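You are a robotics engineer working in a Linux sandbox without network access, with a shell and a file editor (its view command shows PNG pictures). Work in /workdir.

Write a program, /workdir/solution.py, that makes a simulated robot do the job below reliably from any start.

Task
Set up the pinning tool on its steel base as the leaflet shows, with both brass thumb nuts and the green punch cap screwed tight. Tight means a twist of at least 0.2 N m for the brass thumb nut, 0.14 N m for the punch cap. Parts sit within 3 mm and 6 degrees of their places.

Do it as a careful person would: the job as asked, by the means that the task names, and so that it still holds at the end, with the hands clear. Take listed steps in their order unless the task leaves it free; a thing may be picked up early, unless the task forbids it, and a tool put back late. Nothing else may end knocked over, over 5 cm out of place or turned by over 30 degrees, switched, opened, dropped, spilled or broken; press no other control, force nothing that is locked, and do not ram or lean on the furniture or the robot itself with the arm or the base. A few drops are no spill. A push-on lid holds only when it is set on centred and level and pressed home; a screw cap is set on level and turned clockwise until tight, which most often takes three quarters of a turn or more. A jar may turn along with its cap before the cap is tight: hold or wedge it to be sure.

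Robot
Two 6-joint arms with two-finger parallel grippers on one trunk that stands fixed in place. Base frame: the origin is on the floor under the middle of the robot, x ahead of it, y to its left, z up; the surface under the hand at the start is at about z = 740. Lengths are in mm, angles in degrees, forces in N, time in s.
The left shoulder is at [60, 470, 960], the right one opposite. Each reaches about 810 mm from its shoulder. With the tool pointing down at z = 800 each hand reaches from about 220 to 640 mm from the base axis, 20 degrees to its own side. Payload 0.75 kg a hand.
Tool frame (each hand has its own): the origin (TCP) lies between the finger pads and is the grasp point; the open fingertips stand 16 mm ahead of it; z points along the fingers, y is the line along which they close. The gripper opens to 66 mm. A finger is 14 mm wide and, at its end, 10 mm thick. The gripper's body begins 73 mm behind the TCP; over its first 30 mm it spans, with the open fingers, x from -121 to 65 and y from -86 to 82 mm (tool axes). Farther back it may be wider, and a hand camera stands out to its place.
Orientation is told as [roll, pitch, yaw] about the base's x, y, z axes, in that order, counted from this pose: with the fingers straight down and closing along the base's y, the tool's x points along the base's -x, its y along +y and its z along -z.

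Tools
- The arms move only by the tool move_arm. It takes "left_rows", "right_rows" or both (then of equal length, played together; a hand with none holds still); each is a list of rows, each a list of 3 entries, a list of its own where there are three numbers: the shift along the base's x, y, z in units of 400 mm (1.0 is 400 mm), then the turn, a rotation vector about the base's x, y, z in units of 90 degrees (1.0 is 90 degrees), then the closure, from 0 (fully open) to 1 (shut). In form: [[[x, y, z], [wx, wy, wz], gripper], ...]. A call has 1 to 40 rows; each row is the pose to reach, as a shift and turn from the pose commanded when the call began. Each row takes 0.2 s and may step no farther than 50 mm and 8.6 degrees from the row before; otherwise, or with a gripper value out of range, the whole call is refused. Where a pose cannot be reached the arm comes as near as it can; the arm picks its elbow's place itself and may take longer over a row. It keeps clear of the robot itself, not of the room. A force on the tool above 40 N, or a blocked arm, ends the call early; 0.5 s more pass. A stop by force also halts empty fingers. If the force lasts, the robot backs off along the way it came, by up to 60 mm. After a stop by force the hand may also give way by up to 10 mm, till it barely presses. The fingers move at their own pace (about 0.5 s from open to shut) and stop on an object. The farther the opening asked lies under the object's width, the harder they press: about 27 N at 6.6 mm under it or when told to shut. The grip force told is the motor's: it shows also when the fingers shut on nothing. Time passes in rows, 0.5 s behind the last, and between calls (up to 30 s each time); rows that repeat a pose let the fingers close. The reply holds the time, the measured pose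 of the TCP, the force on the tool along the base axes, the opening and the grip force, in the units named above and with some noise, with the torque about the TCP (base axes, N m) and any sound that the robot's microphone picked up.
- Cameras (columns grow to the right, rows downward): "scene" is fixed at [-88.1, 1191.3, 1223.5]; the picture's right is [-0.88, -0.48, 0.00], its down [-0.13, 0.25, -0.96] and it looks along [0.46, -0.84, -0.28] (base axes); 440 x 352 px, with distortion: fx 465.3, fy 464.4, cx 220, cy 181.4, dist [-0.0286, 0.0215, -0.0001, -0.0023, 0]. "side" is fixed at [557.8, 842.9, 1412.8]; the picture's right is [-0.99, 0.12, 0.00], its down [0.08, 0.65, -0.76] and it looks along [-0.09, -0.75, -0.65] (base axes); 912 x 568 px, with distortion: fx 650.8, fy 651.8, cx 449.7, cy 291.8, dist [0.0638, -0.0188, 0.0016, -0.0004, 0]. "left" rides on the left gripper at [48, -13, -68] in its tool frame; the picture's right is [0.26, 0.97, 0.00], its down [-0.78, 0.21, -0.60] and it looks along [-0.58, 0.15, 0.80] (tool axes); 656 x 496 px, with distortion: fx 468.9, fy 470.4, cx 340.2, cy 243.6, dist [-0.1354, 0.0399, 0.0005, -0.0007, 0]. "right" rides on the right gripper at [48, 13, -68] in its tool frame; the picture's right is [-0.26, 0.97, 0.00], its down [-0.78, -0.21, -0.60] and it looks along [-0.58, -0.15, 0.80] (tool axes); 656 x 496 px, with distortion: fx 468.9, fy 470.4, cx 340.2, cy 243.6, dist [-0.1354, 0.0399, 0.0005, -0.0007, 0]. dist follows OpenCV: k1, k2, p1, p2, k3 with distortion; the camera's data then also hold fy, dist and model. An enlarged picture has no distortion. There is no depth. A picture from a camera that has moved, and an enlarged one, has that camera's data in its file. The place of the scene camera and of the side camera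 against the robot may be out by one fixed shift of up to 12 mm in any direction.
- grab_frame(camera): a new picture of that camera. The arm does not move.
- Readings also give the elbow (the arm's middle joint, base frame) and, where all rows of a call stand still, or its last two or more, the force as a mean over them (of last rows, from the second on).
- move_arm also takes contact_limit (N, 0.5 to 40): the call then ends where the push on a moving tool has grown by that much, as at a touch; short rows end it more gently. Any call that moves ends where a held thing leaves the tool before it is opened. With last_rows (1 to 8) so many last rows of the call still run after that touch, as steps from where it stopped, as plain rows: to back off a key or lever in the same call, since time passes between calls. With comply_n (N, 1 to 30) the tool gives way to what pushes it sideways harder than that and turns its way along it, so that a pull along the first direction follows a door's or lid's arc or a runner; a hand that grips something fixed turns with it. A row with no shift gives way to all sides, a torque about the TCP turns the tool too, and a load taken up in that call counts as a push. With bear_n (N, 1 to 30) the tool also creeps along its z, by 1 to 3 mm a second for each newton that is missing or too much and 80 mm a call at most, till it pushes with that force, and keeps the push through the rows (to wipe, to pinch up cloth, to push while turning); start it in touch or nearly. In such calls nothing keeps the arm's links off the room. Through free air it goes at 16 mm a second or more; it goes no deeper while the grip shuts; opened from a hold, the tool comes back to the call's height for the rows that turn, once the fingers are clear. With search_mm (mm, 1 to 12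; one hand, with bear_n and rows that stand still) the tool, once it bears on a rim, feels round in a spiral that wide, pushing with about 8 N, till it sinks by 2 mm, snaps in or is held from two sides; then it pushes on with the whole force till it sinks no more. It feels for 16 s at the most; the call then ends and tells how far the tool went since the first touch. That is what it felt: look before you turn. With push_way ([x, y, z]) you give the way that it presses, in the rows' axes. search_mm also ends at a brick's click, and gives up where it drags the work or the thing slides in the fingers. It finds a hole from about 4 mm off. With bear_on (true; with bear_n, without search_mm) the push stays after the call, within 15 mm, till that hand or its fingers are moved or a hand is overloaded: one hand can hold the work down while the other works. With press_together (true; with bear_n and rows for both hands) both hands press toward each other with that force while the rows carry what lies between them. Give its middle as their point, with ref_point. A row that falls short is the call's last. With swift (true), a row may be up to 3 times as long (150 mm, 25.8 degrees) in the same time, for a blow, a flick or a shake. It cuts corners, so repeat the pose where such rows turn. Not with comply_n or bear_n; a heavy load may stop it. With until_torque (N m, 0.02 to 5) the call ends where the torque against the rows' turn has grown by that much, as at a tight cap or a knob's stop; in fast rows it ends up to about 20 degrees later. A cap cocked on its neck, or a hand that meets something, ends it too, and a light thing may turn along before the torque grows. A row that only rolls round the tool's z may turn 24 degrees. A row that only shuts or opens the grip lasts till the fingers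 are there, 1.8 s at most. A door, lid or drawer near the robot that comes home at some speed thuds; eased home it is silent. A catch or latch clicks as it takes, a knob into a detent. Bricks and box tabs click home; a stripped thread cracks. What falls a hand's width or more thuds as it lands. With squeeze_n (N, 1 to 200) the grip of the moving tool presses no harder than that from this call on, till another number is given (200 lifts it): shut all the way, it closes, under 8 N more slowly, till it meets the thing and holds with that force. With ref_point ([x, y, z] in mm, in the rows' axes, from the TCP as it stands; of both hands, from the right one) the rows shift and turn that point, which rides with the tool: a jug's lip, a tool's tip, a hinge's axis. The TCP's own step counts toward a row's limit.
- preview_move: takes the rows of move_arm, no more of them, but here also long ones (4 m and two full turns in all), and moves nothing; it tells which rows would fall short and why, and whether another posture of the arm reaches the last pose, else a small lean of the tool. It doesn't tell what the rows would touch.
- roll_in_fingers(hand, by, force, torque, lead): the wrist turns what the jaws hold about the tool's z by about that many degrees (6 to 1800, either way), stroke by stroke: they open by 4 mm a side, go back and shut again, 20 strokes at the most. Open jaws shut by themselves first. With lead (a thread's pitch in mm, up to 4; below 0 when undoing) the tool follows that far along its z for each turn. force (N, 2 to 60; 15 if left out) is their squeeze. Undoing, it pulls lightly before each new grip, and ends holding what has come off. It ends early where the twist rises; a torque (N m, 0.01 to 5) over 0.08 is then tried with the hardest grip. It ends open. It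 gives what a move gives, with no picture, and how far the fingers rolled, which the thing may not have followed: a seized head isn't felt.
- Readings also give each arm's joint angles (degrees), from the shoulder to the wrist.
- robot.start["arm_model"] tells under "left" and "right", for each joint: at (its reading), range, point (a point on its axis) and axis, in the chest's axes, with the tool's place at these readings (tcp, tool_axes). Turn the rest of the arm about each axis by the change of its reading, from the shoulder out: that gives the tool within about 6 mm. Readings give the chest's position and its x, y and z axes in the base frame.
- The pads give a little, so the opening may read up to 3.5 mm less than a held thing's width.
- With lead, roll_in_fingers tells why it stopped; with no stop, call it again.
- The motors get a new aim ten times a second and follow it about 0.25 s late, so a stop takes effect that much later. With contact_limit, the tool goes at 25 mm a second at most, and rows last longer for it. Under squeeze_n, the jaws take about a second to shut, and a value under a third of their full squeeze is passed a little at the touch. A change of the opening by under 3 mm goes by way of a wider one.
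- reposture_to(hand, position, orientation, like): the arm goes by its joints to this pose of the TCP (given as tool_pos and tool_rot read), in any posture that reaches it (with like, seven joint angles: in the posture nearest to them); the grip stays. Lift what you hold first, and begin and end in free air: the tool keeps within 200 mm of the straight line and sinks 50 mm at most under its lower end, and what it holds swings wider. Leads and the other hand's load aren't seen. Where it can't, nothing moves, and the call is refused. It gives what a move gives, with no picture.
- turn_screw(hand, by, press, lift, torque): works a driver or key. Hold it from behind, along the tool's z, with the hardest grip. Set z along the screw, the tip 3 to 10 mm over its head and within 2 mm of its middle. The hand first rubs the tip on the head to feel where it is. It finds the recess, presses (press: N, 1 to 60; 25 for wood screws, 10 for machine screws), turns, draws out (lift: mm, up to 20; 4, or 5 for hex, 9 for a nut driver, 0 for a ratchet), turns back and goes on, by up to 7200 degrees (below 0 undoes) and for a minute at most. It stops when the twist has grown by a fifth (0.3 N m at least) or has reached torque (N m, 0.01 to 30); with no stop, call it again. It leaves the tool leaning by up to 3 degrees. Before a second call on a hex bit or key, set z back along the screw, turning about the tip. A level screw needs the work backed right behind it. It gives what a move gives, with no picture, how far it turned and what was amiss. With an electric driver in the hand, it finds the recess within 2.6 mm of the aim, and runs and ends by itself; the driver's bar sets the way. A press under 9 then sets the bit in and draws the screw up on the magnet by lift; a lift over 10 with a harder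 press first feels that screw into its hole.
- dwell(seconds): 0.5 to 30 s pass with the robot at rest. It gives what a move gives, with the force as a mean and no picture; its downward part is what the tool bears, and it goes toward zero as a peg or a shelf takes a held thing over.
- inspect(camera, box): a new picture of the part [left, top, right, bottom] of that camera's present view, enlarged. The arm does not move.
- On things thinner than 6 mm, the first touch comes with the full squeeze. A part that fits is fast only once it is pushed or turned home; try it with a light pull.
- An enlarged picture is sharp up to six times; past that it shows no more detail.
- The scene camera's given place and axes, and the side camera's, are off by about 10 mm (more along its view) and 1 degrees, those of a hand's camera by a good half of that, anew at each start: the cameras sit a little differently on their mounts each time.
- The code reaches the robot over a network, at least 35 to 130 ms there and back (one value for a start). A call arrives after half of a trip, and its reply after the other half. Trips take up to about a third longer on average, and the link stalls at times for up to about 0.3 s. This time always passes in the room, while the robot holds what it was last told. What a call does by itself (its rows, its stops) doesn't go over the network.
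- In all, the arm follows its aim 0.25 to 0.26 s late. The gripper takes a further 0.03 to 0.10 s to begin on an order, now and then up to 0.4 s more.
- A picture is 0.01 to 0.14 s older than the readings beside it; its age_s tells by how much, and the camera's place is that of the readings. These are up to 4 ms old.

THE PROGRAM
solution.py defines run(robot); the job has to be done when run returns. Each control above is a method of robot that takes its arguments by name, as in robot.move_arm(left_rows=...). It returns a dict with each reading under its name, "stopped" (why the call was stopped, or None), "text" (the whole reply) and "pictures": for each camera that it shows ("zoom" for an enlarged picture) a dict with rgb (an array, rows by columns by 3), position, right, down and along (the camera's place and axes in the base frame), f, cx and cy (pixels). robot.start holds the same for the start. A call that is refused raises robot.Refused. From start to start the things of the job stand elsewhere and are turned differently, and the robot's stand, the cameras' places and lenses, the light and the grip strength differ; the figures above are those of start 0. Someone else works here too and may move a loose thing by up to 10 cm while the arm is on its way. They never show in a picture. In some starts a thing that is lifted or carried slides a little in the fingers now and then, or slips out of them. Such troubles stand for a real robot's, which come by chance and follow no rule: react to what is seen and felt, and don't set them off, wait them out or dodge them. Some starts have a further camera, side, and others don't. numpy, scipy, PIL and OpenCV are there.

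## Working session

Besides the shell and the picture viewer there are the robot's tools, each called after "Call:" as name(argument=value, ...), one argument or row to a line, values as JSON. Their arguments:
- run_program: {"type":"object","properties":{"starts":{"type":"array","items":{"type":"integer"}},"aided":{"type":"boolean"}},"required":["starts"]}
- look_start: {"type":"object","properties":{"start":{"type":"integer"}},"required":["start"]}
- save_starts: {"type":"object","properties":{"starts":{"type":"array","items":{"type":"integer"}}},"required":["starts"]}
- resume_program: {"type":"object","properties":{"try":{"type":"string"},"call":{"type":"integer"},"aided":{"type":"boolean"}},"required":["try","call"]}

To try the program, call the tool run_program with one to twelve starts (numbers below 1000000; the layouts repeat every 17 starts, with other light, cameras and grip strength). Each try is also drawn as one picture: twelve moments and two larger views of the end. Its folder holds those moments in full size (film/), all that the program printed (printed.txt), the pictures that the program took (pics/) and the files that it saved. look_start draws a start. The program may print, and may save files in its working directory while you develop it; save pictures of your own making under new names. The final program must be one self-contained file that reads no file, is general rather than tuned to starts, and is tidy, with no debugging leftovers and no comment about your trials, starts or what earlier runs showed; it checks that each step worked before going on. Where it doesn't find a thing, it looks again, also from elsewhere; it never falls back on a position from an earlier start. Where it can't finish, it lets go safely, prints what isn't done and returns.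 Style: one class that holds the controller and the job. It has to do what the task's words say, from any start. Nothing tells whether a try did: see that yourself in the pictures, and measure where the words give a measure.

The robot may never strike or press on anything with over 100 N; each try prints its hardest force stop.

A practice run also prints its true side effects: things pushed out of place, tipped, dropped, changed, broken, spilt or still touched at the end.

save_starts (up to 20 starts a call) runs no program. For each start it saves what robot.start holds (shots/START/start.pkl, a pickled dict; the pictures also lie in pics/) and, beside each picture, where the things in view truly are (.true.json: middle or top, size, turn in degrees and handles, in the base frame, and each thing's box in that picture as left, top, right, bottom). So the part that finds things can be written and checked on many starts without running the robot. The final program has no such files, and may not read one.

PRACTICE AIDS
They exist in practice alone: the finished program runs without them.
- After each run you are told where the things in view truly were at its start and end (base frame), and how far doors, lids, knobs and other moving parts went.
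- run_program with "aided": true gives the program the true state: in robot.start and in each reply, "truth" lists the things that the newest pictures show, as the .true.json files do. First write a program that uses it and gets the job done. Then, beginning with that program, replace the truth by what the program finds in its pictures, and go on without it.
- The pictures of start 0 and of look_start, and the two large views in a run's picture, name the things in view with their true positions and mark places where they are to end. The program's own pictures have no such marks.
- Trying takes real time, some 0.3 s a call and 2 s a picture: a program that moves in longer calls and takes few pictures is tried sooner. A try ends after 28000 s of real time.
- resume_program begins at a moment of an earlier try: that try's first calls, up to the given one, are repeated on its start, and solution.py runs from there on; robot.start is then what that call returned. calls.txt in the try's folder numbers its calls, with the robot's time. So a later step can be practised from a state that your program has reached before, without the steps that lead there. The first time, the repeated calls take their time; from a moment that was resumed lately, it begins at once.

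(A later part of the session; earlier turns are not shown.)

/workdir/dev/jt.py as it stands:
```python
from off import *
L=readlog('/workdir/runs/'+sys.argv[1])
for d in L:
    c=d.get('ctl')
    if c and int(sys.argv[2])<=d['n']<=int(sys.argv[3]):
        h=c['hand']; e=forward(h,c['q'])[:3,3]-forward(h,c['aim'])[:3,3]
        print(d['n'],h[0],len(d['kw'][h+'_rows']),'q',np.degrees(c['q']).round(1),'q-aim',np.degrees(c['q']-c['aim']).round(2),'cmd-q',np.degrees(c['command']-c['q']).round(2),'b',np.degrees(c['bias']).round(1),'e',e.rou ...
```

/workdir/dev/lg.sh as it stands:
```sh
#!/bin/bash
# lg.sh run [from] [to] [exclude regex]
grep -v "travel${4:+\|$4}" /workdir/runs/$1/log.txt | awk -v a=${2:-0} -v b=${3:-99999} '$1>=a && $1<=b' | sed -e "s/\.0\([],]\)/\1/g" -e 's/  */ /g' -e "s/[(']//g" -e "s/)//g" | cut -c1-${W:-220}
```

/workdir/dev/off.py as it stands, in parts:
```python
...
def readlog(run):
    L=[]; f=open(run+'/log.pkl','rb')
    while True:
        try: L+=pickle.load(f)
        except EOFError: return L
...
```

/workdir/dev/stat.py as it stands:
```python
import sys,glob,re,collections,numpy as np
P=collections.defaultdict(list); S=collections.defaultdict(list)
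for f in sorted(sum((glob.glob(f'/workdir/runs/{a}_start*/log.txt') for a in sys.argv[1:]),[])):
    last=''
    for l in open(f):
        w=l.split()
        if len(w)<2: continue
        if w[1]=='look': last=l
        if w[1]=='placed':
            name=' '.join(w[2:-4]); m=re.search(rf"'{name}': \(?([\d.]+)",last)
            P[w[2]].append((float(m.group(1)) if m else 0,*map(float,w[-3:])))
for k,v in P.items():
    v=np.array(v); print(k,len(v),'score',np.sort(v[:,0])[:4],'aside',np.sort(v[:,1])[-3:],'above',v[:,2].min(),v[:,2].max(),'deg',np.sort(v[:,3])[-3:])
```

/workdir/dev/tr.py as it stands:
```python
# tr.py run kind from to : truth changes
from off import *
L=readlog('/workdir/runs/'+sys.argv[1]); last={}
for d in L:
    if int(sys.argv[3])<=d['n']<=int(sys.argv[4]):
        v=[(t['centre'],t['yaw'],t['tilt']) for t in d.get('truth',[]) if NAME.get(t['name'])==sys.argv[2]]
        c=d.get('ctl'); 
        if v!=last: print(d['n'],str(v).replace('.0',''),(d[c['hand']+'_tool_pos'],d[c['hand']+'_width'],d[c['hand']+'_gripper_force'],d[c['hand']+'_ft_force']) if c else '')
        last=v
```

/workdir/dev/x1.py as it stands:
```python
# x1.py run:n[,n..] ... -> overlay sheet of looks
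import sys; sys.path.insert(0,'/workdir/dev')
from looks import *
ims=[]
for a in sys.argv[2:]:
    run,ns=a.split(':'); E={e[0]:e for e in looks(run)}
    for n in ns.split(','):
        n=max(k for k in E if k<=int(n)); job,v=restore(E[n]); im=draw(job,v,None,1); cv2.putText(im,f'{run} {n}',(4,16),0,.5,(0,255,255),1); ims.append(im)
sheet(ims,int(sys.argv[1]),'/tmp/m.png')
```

```bash
cd /workdir; for r in 8 10 11 12 13 14 15 16; do echo "== $r"; W=150 dev/lg.sh 021_start$r | grep "TROUBLE\|search\|early\|plan \|clamp True\|clamp False\|clamp None" | awk '/TROUBLE/{printf "%s ; ", substr($0,1,90); next} {printf "%s %s %s %s %s %s; ", $1,$2,$3,$4,$5,$6}' | sed 's/plan //g' | cut -c1-1100; echo; done; python3 dev/stat.py 021
```

```text
== 8
35 nest left 12.04 False; 57 bush left 4.92 False; 78 clamp 1 left 3.56; 105 clamp 2 right 7.79; 129 nut 1 left 0.34; 245 clamp True 0.7908432453104368, -1.573601811423032, 1.1148446132181555; 245 nut 2 left 0.39; 250 TROUBLE the nut 2 is not where it was ; 261 search nut 2 5 [397.41; 270 search punch 4 [355.91 338.73; 270 nut 2 left 0.39; 388 clamp True 1.2754099541728794, -2.024412140415052, 0.6269940963716025; 388 pillar 1 left 0.04; 397 TROUBLE the left arm was stopped: stopped in row 7 left hand: the held thing left the  ; 449 search pillar 1 23 [; 449 pillar 2 left 0.05; 473 TROUBLE the pillar 1 is out of reach ; 474 TROUBLE the pillar 1 is out of reach ; 475 TROUBLE the pillar 1 is out of reach ; 475 TROUBLE the pillar 1 is out of reach ; 475 TROUBLE the pillar 1 is out of reach ; 475 TROUBLE the pillar 1 is out of reach ; 

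== 10
40 search punch 2 [435.71 272.36; 40 nest right 7.71 False; 61 bush left 4.91 False; 86 clamp 2 right 9.21; 118 clamp 1 right 1.52; 143 nut 2 left 0.45; 207 TROUBLE the left hand has met something ; 277 clamp True 0.40696004992522433, -1.0775147115627988, 1.2203911964769247; 277 nut 1 left 1.06; 401 clamp True 0.7733770105181209, -0.9985308944836788, 1.4428079844160775; 401 pillar 1 left 0.09; 429 pillar 2 left 0.31; 454 spring 2 left 1.30; 482 spring 1 left 1.23; 510 bar right 8.99 True; 527 bar right 3.42 False; 559 punch left 6.55 False; 584 cap left 0.87 False; 

== 11
35 nest right 5.37 True; 52 nest left 5.26 False; 65 TROUBLE the left arm was stopped: stopped in row 12 left hand: the held thing left the  ; 155 search nest 34 False ; 155 TROUBLE the nest is not found ; 227 search nest 34 False ; 227 TROUBLE the nest is not found ; 307 search nest 34 False ; 307 TROUBLE the nest is not found ; 380 search nest 34 False ; 380 TROUBLE the nest is not found ; 453 search nest 34 False ; 453 TROUBLE the nest is not found ; 

== 12
69 nest left 5.22 False; 98 bush left 4.83 False; 122 clamp 1 right 1.98; 139 clamp 1 left 1.42; 160 clamp 2 right 1.71; 180 clamp 2 left 1.45; 204 nut 2 left 0.34; 322 clamp True 0.6351687650818724, -0.8039496344507597, 1.0520404896279063; 322 nut 1 left 6.10; 369 TROUBLE the left hand has met something ; 462 clamp True 0.35321647730932104, -0.7962663474580722, 1.3602281052304581; 462 pillar 2 left 0.05; 483 pillar 1 left 0.09; 504 spring 1 left 1.16; 530 spring 2 left 1.28; 557 bar right 3.75 True; 576 bar left 0.14 False; 600 punch left 5.60 False; 621 TROUBLE the punch does not sit in its place ; 622 punch left 2.22 False; 633 TROUBLE the fingers did not close on the punch ; 634 punch left 4.67 False; 643 TROUBLE the fingers did not close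 on the punch ; 644 punch left 6.03 False; 652 TROUBLE the fingers did not close on the punch ; 653 punch left 6.36 False; 661 TROUBLE the fingers did not close on the punch ; 662 punch left 6.01 False; 670 TROUBLE the fingers did not close on the punch ; 

== 13
35 nest right 6.50 False; 56 bush right 6.30 False; 83 clamp 2 right 4.09; 111 clamp 1 right 1.56; 132 nut 1 left 0.35; 249 clamp True 0.6273472993139272, -1.0998712356192755, 1.0559927030556355; 249 nut 2 right 0.41; 440 clamp True 0.22538612604812797, -0.7345456166765416, 2.2186973359935998; 440 pillar 2 left 0.07; 464 pillar 1 left 1.37; 500 spring 1 left 1.32; 526 spring 2 left 4.00; 557 bar right 2.94 False; 592 punch left 8.37 False; 601 TROUBLE the left arm was stopped: stopped in row 19 left hand: the held thing left the ; 608 search punch 2 [289.3 247.45; 608 punch left 9.05 False; 635 cap left 0.98 False; 

== 14
35 nest left 27.65 False; 47 TROUBLE the base is not where it was ; 66 search base 2 [436.78 -38.22; 66 nest left 27.80 False; 78 TROUBLE the left arm was stopped: stopped in row 9 left hand: the held thing left the t ; 86 search nest 2 [553.82 5.81; 86 nest left 13.80 False; 112 bush left 5.55 False; 146 clamp 2 right 2.69; 172 clamp 1 right 1.69; 195 nut 1 left 2.15; 333 clamp True 0.418221413419547, -1.1594173254441102, 0.7088401455319654; 333 nut 2 right 3.24; 460 clamp True 0.8751295421069754, -1.0509054448800725, 0.9803194393020578; 460 pillar 2 left 0.75; 491 pillar 1 left 5.29; 504 TROUBLE the left arm was stopped: stopped in row 14 left hand: the held thing left the ; 562 search pillar 1 23 [; 567 search punch 2 [356.29 181.2; 567 TROUBLE the pillar 1 is out of reach ; 567 TROUBLE the pillar 1 is out of reach ; 567 TROUBLE the pillar 1 is out of reach ; 567 TROUBLE the pillar 1 is out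 of reach ; 567 TROUBLE the pillar 1 is out of reach ; 

== 15
35 nest right 7.92 False; 56 bush left 4.87 False; 83 clamp 1 right 1.55; 107 clamp 2 left 5.06; 131 nut 1 left 0.39; 295 clamp True 0.5674309160152805, -0.9860549594890244, 0.6401441289342955; 295 nut 2 left 0.42; 409 clamp True 0.5855084777331004, -0.7853693040242433, 2.0456739897554983; 409 pillar 1 left 0.12; 430 pillar 2 left 0.11; 454 spring 1 left 1.29; 478 spring 2 left 1.43; 505 bar right 0.32 False; 531 punch left 13.39 True; 550 punch left 6.03 False; 576 cap left 0.86 False; 

== 16
41 search nut 1 2 [444.21; 41 nest right 7.33 False; 67 bush left 4.98 False; 88 clamp 1 left 1.68; 111 clamp 2 right 1.57; 134 nut 1 left 0.34; 253 clamp True 0.4404469350362257, -0.9122780639233952, 0.3357501705148797; 253 nut 2 left 0.91; 377 clamp True 1.7910032974380548, -1.2324502883615196, 1.1469025985778378; 377 pillar 1 left 0.10; 398 pillar 2 left 1.02; 422 spring 2 left 1.31; 446 spring 1 left 2.22; 474 bar left 4.45 False; 498 punch left 12.40 False; 528 cap left 0.86 False; 

nest 7 score [0.86 0.89 0.9  0.91] aside [0.38 0.39 0.61] above -0.89 -0.29 deg [0.3  0.32 0.38]
bush 7 score [0.82 0.83 0.83 0.85] aside [0.2  0.49 0.52] above -0.57 0.13 deg [0.6  0.61 0.7 ]
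clamp 14 score [0.86 0.87 0.88 0.9 ] aside [0.56 0.58 0.86] above -1.52 0.05 deg [1.37 1.43 1.67]
nut 28 score [0.71 0.76 0.77 0.77] aside [0.57 0.69 0.72] above -0.75 7.74 deg [0.63 0.73 0.8 ]
pillar 12 score [0.74 0.75 0.78 0.79] aside [0.47 0.51 0.85] above -1.38 0.7 deg [0.25 0.28 0.33]
spring 10 score [0.69 0.74 0.78 0.81] aside [1.05 1.22 1.26] above -0.52 0.68 deg [1.24 1.3  1.31]
bar 5 score [0.73 0.75 0.77 0.84] aside [0.82 1.13 1.19] above -1.01 -0.43 deg [0.42 0.55 0.64]
punch 5 score [0.54 0.72 0.75 0.79] aside [ 0.22  0.24 14.81] above -2.19 0.41 deg [1.11 1.99 5.11]
cap 8 score [0.58 0.69 0.7  0.7 ] aside [0.9  1.   2.02] above -1.06 3.88 deg [0.6  0.71 0.81]
```

```bash
cd /workdir/dev; for a in "021_start8 pillar 395 399" "021_start11 nest 62 68" "021_start13 punch 598 603" "021_start14 nest 75 80" "021_start14 pillar 501 506" "020_start7 bush 197 202"; do echo "== $a"; python3 tr.py $a | cut -c1-200; done; python3 - <<'E'
from off import *
for run,n in (("021_start8",397),("021_start11",65),("021_start13",601),("021_start14",78),("021_start14",504),("020_start7",200),("020_start1",105)):
    L={d['n']:d for d in readlog('/workdir/runs/'+run)}
    h=L[n]['ctl']['hand']; print(run,[ (L[k]['t'],len(L[k]['kw'][h+'_rows']),L[k][h+'_tool_pos']) for k in range(n-2,n+1)], L[n]['text'].split('\n')[0][:100])
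E
```

```text
== 021_start8 pillar 395 399
395 [([526, 368, 788], -90, 0), ([526, 252, 789], -90, 0)] ([526.0, 249.8, 809.5], 11.1, 33.0, [0.4, -0.4, 0.3])
396 [([526, 368, 788], -90, 0), ([526, 252, 790], -82, 1)] ([525.4, 250.2, 840.0], 10.7, 33.2, [-0.1, -1.1, -2.1])
397 [([526, 368, 788], -90, 0), ([526, 252, 789], -79, 0)] ([487.3, 266.2, 849.7], 0.0, 25.7, [-1.1, 1.9, -0.1])
398 [([526, 368, 788], -90, 0), ([526, 252, 788], -79, 0)] ([487.8, 266.6, 849.8], 0.0, 25.7, [-1.8, 1.3, -0.2])
== 021_start11 nest 62 68
62 [([306, -80, 746], -91, 0)] ([306.6, -81.8, 758.1], 65.9, 0.1, [-0.6, 0.3, 0.7])
64 [([306, -78, 764], -90, 1)] ([305.3, -80.3, 776.6], 57.1, 30.1, [1.0, -1.8, -1.8])
65 [([319, -65, 751], -90, 6)] ([360.5, 10.3, 844.4], 0.0, 23.6, [-2.2, 2.5, 0.6])
== 021_start13 punch 598 603
598 [([374, 259, 746], -170, 82)] ([373.8, 275.0, 758.0], 29.1, 0.6, [0.1, 1.4, 4.5])
599 [([373, 255, 747], -169, 83)] ([371.9, 274.0, 757.9], 13.9, 21.3, [-0.2, 1.2, 0.1])
600 [([375, 254, 773], -169, 83)] ([374.2, 272.7, 783.4], 13.9, 21.1, [0.6, 1.2, -0.3])
601 [([290, 269, 746], 168, 82)] ([330.7, 275.2, 865.6], 0.0, 16.4, [1.5, -1.6, -0.3])
== 021_start14 nest 75 80
75 [([582, -6, 746], -8, 0)] ([546.6, -16.0, 762.4], 66.1, 0.1, [0.8, -1.3, -0.8])
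76 [([583, -6, 746], -8, 0)] ([546.9, -16.2, 762.8], 57.3, 33.0, [0.2, 0.4, 0.7])
77 [([581, -6, 764], -8, 1)] ([545.8, -15.8, 780.8], 57.3, 33.2, [3.2, -4.2, -2.8])
78 [([551, 2, 746], -16, 0)] ([546.7, -14.9, 898.6], 0.0, 25.3, [-2.6, 2.3, 0.6])
== 021_start14 pillar 501 506
501 [([465, 22, 787], -100, 0), ([576, 152, 788], -90, 0)] ([570.0, 141.0, 813.1], 26.3, 0.2, [-0.8, 0.7, 0.8])
502 [([465, 22, 787], -100, 0), ([576, 152, 789], -90, 0)] ([569.7, 141.2, 812.5], 10.9, 33.1, [0.8, 0.2, 0.1])
503 [([465, 22, 787], -100, 0), ([576, 152, 819], -90, 1)] ([570.2, 142.1, 842.9], 10.9, 33.2, [0.2, -0.5, -2.4])
504 [([465, 22, 787], -100, 0), ([550, 50, 782], -97, 0)] ([494.2, -49.1, 874.3], 0.2, 25.4, [3.2, -4.0, -0.2])
== 020_start7 bush 197 202
197 [([420, 181, 752], 127, 0)] ([421.0, 186.3, 772.2], 30.2, 0.0, [-1.6, 1.8, -0.3])
199 [([421, 180, 775], 127, 0)] ([422.4, 185.8, 795.0], 14.3, 32.8, [-0.5, 0.2, -2.6])
200 [([423, 180, 752], 136, 0)] ([464.6, 148.9, 858.2], 0.0, 26.0, [2.7, -1.9, -1.2])
021_start8 [(867.2, 5, [526.0, 249.8, 809.5]), (869.6, 9, [525.4, 250.2, 840.0]), (871.5, 19, [487.3, 266.2, 849.7])] t: 871.5
021_start11 [(137.3, 5, [306.1, -81.7, 758.0]), (139.1, 6, [305.3, -80.3, 776.6]), (142.1, 18, [360.5, 10.3, 844.4])] t: 142.1
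021_start13 [(1157.5, 5, [371.9, 274.0, 757.9]), (1159.3, 6, [374.2, 272.7, 783.4]), (1163.8, 33, [330.7, 275.2, 865.6])] t: 1163.8
021_start14 [(184.1, 5, [546.9, -16.2, 762.8]), (185.8, 5, [545.8, -15.8, 780.8]), (188.8, 30, [546.7, -14.9, 898.6])] t: 188.8
021_start14 [(1062.1, 5, [569.7, 141.2, 812.5]), (1064.6, 9, [570.2, 142.1, 842.9]), (1067.9, 18, [494.2, -49.1, 874.3])] t: 1067.9
020_start7 [(446.6, 5, [421.6, 186.3, 772.3]), (448.4, 6, [422.4, 185.8, 795.0]), (451.1, 16, [464.6, 148.9, 858.2])] t: 451.1
020_start1 [(234.7, 5, [619.0, 346.5, 771.8]), (236.7, 6, [618.1, 346.9, 792.6]), (239.0, 25, [622.3, 346.0, 887.6])] t: 239.0
```

View /workdir/runs/021_start11/film.png

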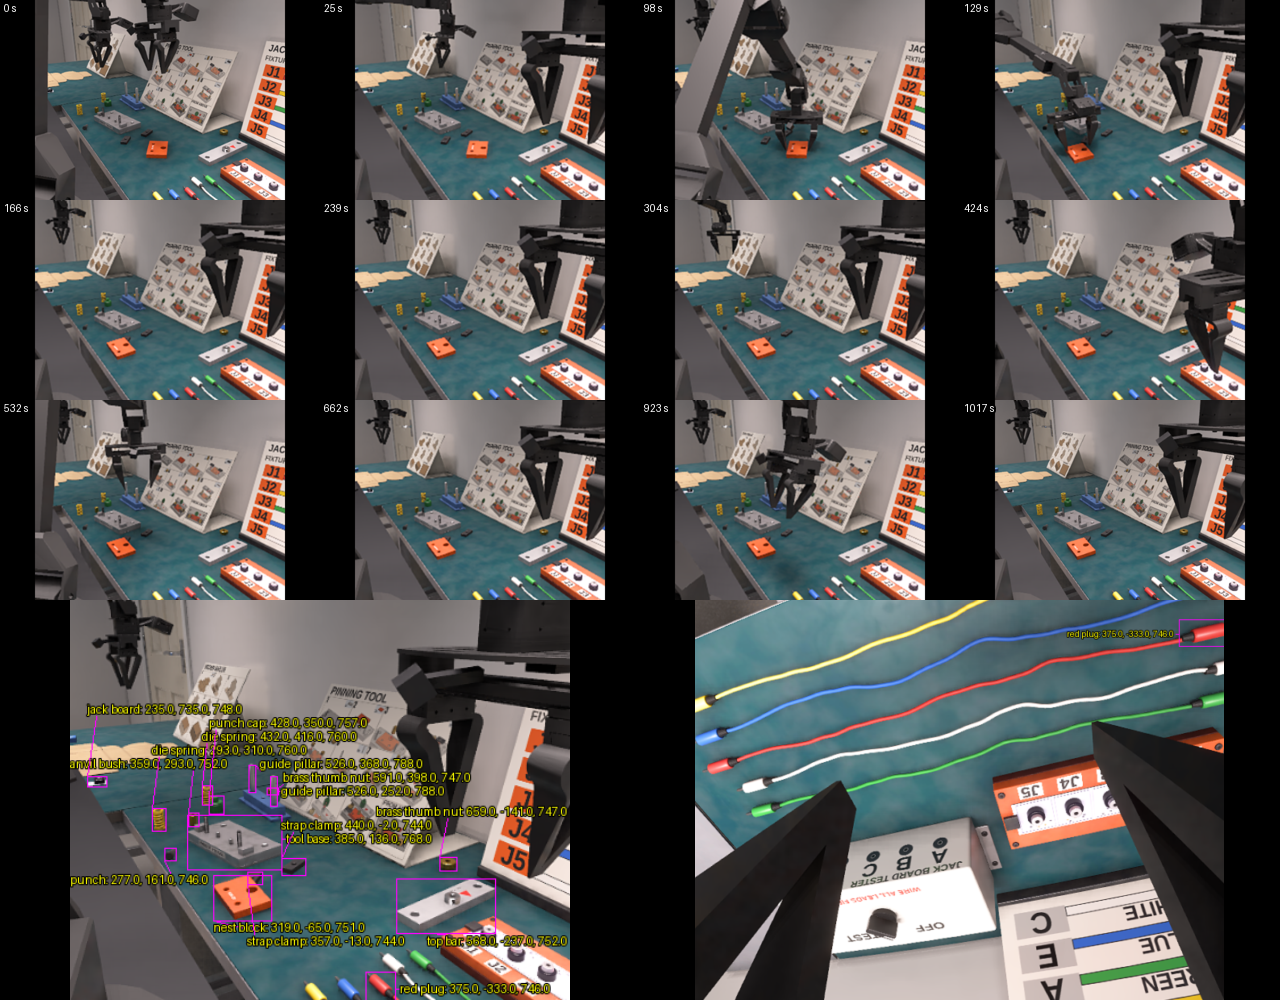

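```bash
cd /workdir; W=140 dev/lg.sh 021_start8 397 450 "look\|TRUTH\|doubt" | tail -5;  W=140 dev/lg.sh 021_start14 504 563 "look\|TRUTH\|doubt" | tail -5; W=200 dev/lg.sh 021_start12 612 624 "TRUTH\|align"; W=220 dev/lg.sh 021_start14 44 47 "TRUTH\|align"; python3 dev/x1.py 3 021_start12:621,624 021_start14:47,78 021_start8:250 021_start10:205
```

```text
447 find pillar [793.04 387.04] 0.51 0.98 3
447 find pillar [792.55 562.32] 0.50 0.97 3
449 find pillar [ 679.85 -272.51] 0.70 0.74 2
449 search pillar 1 23 [ 679.85 -272.51 745.82]
449 plan pillar 2 left 0.05 False [-12.7 35.37 86.84 0.55 56.97 -2.28]
555 find pillar [ 299.15 -137.2 ] 0.48 1.00 6
557 find pillar [ 299.14 -136.67] 0.47 1.00 6
559 find pillar [ 299.15 -137.85] 0.47 1.00 6
562 find pillar [ 743.78 -359.86] 0.75 0.86 2
562 search pillar 1 23 [ 743.78 -359.86 745.83]
612 look {punch: 0.85}
613 seat [375.83 258.79 790.66] part [-0.6 0.26 37.01 0.29 -0.23 -0.22]
614 lower 0 4.29 [-0.03 0.68] [-1.9, 2.2, 0.7]
615 lower 0 -0.10 [0.42 0.73] [-1.9, 2.9, 1.3]
616 lower 0 8.94 [0.17 1.26] [-2, 2.2, 0.7]
617 lower 0 0.12 [-0.03 1.18] [-2.2, 3.3, 1.4]
618 seated punch [ 0.19 -8.92 -3.89]
621 doubt punch None 0.54 [-10.92 10.33 -0.44 -1.65 -4.76 0.13]
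621 look {bar: 0.85, punch: 0.54}
621 placed punch True 14.81 -0.55 5.11
621 TROUBLE the punch does not sit in its place
621 CHECKPOINT recover t 1241.90 cpu 183.86 MB 306
622 plan punch left 2.22 False [-38.33 17.36 111.86 4.46 52.55 83.43]
44 gripped nest 57.60 58
47 look {base: 0.47, nest: 0.74}
47 TROUBLE the base is not where it was
47 CHECKPOINT recover t 121.80 cpu 50.10 MB 296
```

View /tmp/m.png

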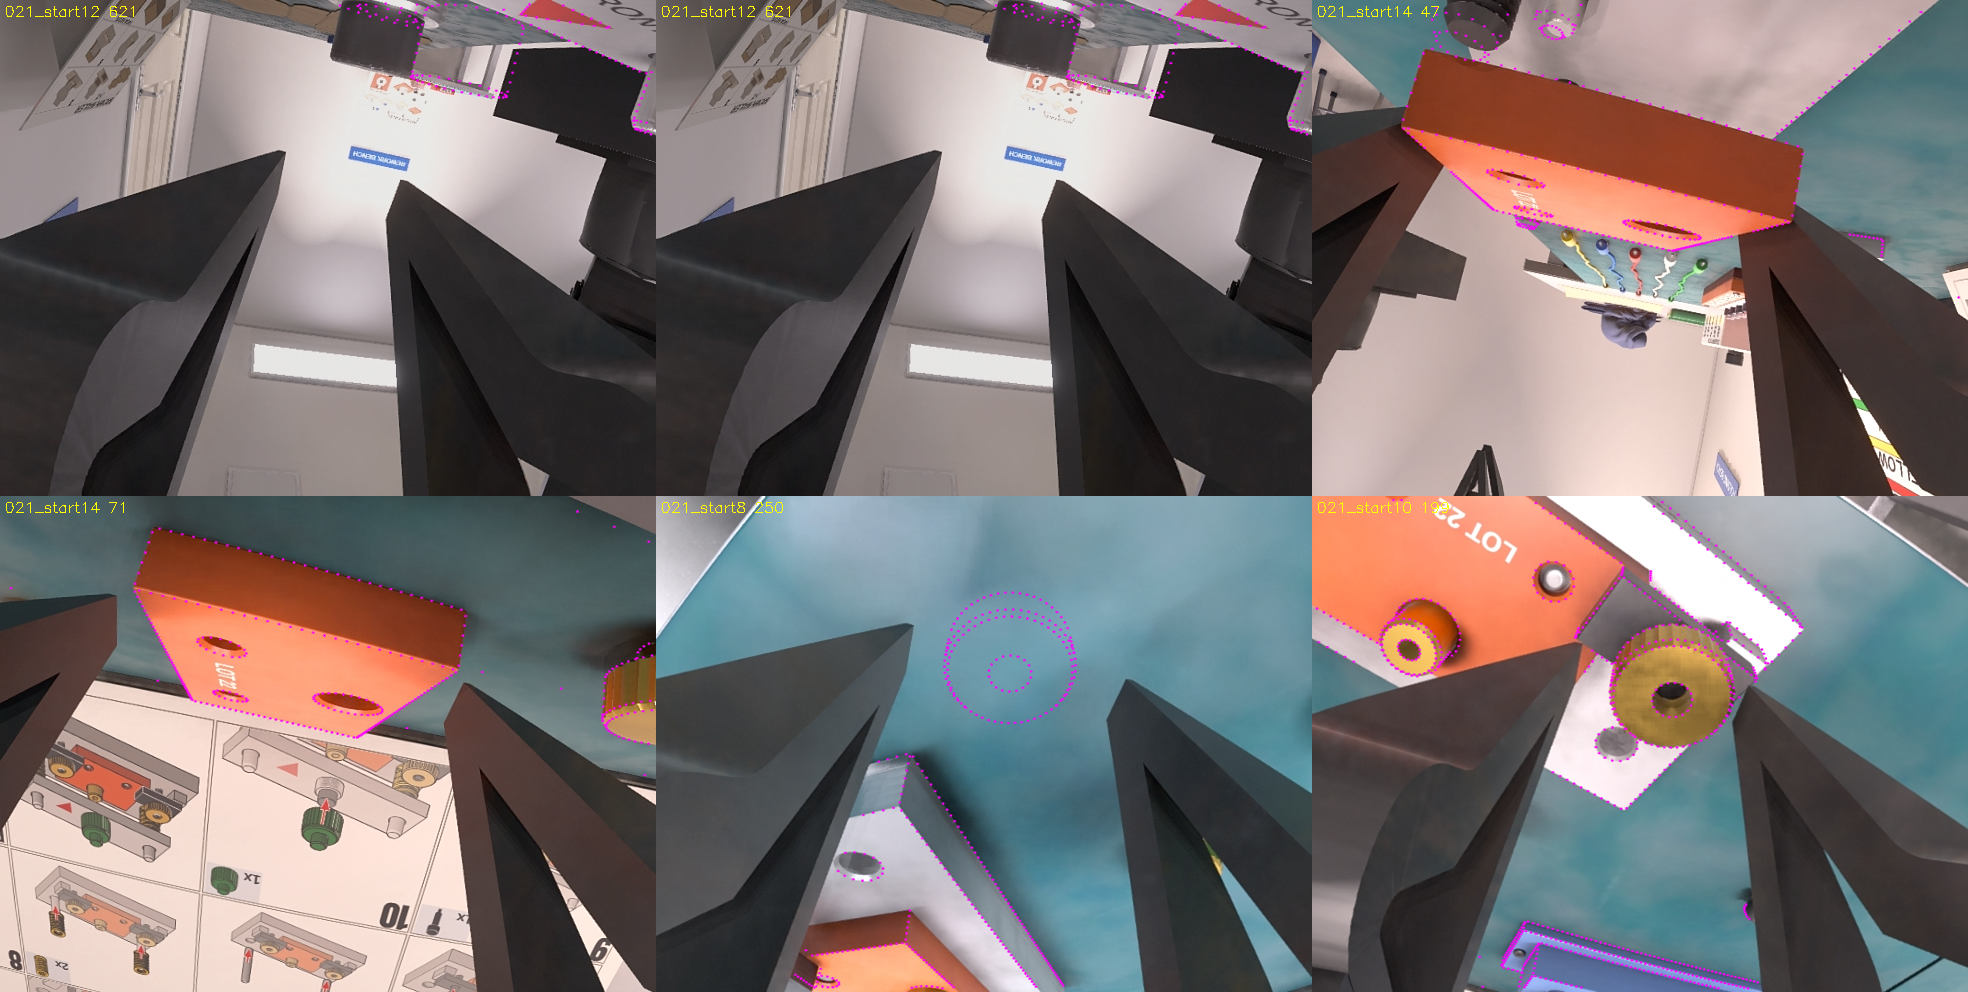

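```bash
cd /workdir/dev; python3 jt.py 021_start10 201 208 | sed 's/  */ /g' | cut -c1-240; python3 jt.py 021_start12 364 370 | sed 's/  */ /g' | cut -c1-240; W=120 ./lg.sh 021_start10 160 215 "TRUTH\|align\|steer\|gripped\|look" | tail -12
```

```text
201 l 2 q [-48.3 29.6 99.5 4.2 51.5 -60. ] q-aim [ 0.1 0.17 -0. -0.19 0.26 0.11] cmd-q [-0.42 -1.65 -1.09 0.17 0.13 0.1 ] b [-0. 0.2 -0.3 -0. 0.2 0. ] e [-0.7 1.2 -1.3] z 802.7 F [0.0, -0.5, -1.6] w 36.4
202 l 5 q [-48.3 29.6 99.4 4.1 51.5 -59.9] q-aim [ 0.1 0.12 -0.03 -0.26 0.23 0.26] cmd-q [-0.07 -0.84 -0.61 0.24 0.16 -0.05] b [-0.1 0.1 -0.3 0. 0.1 -0. ] e [-0.6 0.8 -0.9] z 803.1 F [-0.3, 0.5, -0.2] w 26.3
203 l 25 q [-48.2 29.7 99.3 4.5 51.4 89.6] q-aim [ 0.06 0. -0.13 0.36 0.08 -0.53] cmd-q [-0.13 -0.94 -0.51 -0.12 0.21 0.8 ] b [-0.1 0.1 -0.3 0. 0.1 -0. ] e [1.5 0.5 0.6] z 802.8 F [2.5, -2.2, -0.2] w 26.3
204 l 2 q [-48.2 29.7 99.4 4.5 51.2 90.1] q-aim [ 0.07 -0.04 -0.05 0.37 -0.09 -0.04] cmd-q [-0.07 -0.83 -0.72 -0.13 0.38 0.31] b [-0.1 0.1 -0.3 0. 0.1 -0. ] e [1.6 0.4 0.6] z 802.8 F [0.5, -1.4, -1.3] w 36.4
205 l 26 q [-48.6 28.7 98.5 4.6 52.9 -60.4] q-aim [-0.26 -0.13 -0.47 0.09 0.2 -0.06] cmd-q [-0.09 -1.4 -0.62 -0.1 -0.05 -0.27] b [-0.1 0.1 -0.3 0. 0.1 -0. ] e [ 0.6 -3.3 3. ] z 814.1 F [1.6, -1.4, -0.4] w 36.4
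206 l 4 q [-48.5 28.5 98.9 4.4 51.8 -60.2] q-aim [-0.15 -1.27 -0.31 -0.08 0.33 0.13] cmd-q [ 0.44 1.08 0.26 0.03 -0.35 0.16] b [ 0. 0.2 -0.2 0. 0. -0. ] e [ 1.9 -4.1 10.9] z 814.0 F [-2.7, 1.7, 19.0] w 36.7
207 l 6 q [-48.6 28.5 98.8 4.3 52. -60.1] q-aim [-0.16 -1.23 -0.43 -0.13 0.55 0.15] cmd-q [ 0.02 -0.89 -0.39 0.07 -0.19 -0.04] b [ 0. 0.2 -0.2 0. 0. -0. ] e [ 1.7 -4.2 11.1] z 814.2 F [-0.3, 1.4, 5.0] w 36.6
208 l 6 q [-48.6 25.5 97. 4.2 56.8 -60.1] q-aim [-0.05 0.2 -0.43 -0.15 0.19 0.03] cmd-q [ 0.08 -1.7 -0.55 0.21 -0.1 -0.06] b [ 0. 0.2 -0.2 0. 0. -0. ] e [ 0.5 -1.8 0.4] z 844.6 F [0.0, -1.3, -1.2] w 36.2
364 l 5 q [-31.1 12.8 127.7 -0.9 41.1 -73.6] q-aim [ 0.09 0.21 0.12 -0.31 -0.1 0.47] cmd-q [ 0.03 -0.76 -0.35 0.17 0.13 -0.2 ] b [-0. 0. -0.1 0. 0.1 -0.2] e [-1. 0.4 -1.5] z 808.1 F [1.1, -1.6, -0.5] w 26.0
365 l 25 q [-31. 12.8 127.7 -0.5 41.1 76. ] q-aim [ 0.12 -0.1 -0.07 0.39 0.22 -0.4 ] cmd-q [-0.08 -0.81 -0.31 -0.23 0.08 0.53] b [-0. 0. -0.1 0. 0.1 -0.2] e [0.8 1.3 0.8] z 808.0 F [3.3, -0.5, -3.3] w 26.0
366 l 2 q [-31. 12.8 127.7 -0.8 41.1 76.3] q-aim [ 0.14 -0.11 -0.05 0.1 0.16 -0.14] cmd-q [-0.06 -0.66 -0.4 0.07 0.14 0.28] b [-0. 0. -0.1 0. 0.1 -0.2] e [0.6 0.8 0.8] z 808.0 F [0.9, -0.8, -0.1] w 36.8
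367 l 26 q [-31.3 11.3 127. -0.4 42.5 -74.4] q-aim [-0.13 -0.18 -0.34 0.14 -0.06 -0.31] cmd-q [-0.18 -1.14 -0.5 -0.07 0.22 -0.16] b [-0. 0. -0.1 0. 0.1 -0.2] e [ 2.6 -2. 2.2] z 818.9 F [0.9, 0.1, -1.3] w 36.8
368 l 2 q [-31.2 11.4 127.1 -0.6 41.8 -74.1] q-aim [ 0.01 -1.31 -0.55 -0.07 0.8 -0.02] cmd-q [ 0.28 1.34 0.72 -0.03 -0.74 0.25] b [ 0. 0.1 -0. -0. 0.1 -0.1] e [ 4. -2.6 9.1] z 817.8 F [-2.2, 1.4, 24.8] w 37.3
369 l 5 q [-31.2 11.4 127.1 -0.6 42. -74.1] q-aim [ 0.01 -1.33 -0.58 0.02 1.03 0.02] cmd-q [ 0. -0.61 -0.27 -0.12 -0.12 -0.12] b [ 0. 0.1 -0. -0. 0.1 -0.1] e [ 3.6 -2.1 9.3] z 818.0 F [1.2, 0.8, 2.6] w 36.6
370 l 4 q [-31.1 7. 125.5 -0.6 48.4 -73.9] q-aim [ 0.06 0.02 -0. -0.05 0.42 0.15] cmd-q [-0.06 -1.3 -0.77 -0.06 -0.24 -0.27] b [ 0. 0.1 -0. -0. 0.1 -0.1] e [-1.2 0.9 -0.1] z 847.9 F [0.3, 0.7, -1.3] w 37.0
165 seated nut 2 [-55.26 -22.15 48.01]
168 placed nut 2 True 0.69 6.68 0.29
173 stroke 0 6.68 [-0.74 1.03 6.38] 0.07 [0]
178 stroke 1 5.81 [-0.73 -0.72 4.35] 0.02 [0]
184 stroke 2 4.94 [-0.66 0.1 5.16] 0.05 [0]
190 stroke 3 4.08 [-1.21 0.99 3.47] 0.07 [0]
196 stroke 4 3.21 [-1.41 1.12 3.73] 0.04 [0]
199 progress 0.1964381784440042, 4.584750874062138, 0.3162636216281198
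203 stroke 5 2.34 [-0.56 -0.86 1.52] 0.04 [0]
207 TROUBLE the left hand has met something
207 CHECKPOINT recover t 428.50 cpu 79.55 MB 296
213 stroke 0 4.58 [-0.53 -0.24 3. ] 0.04 [0]
```

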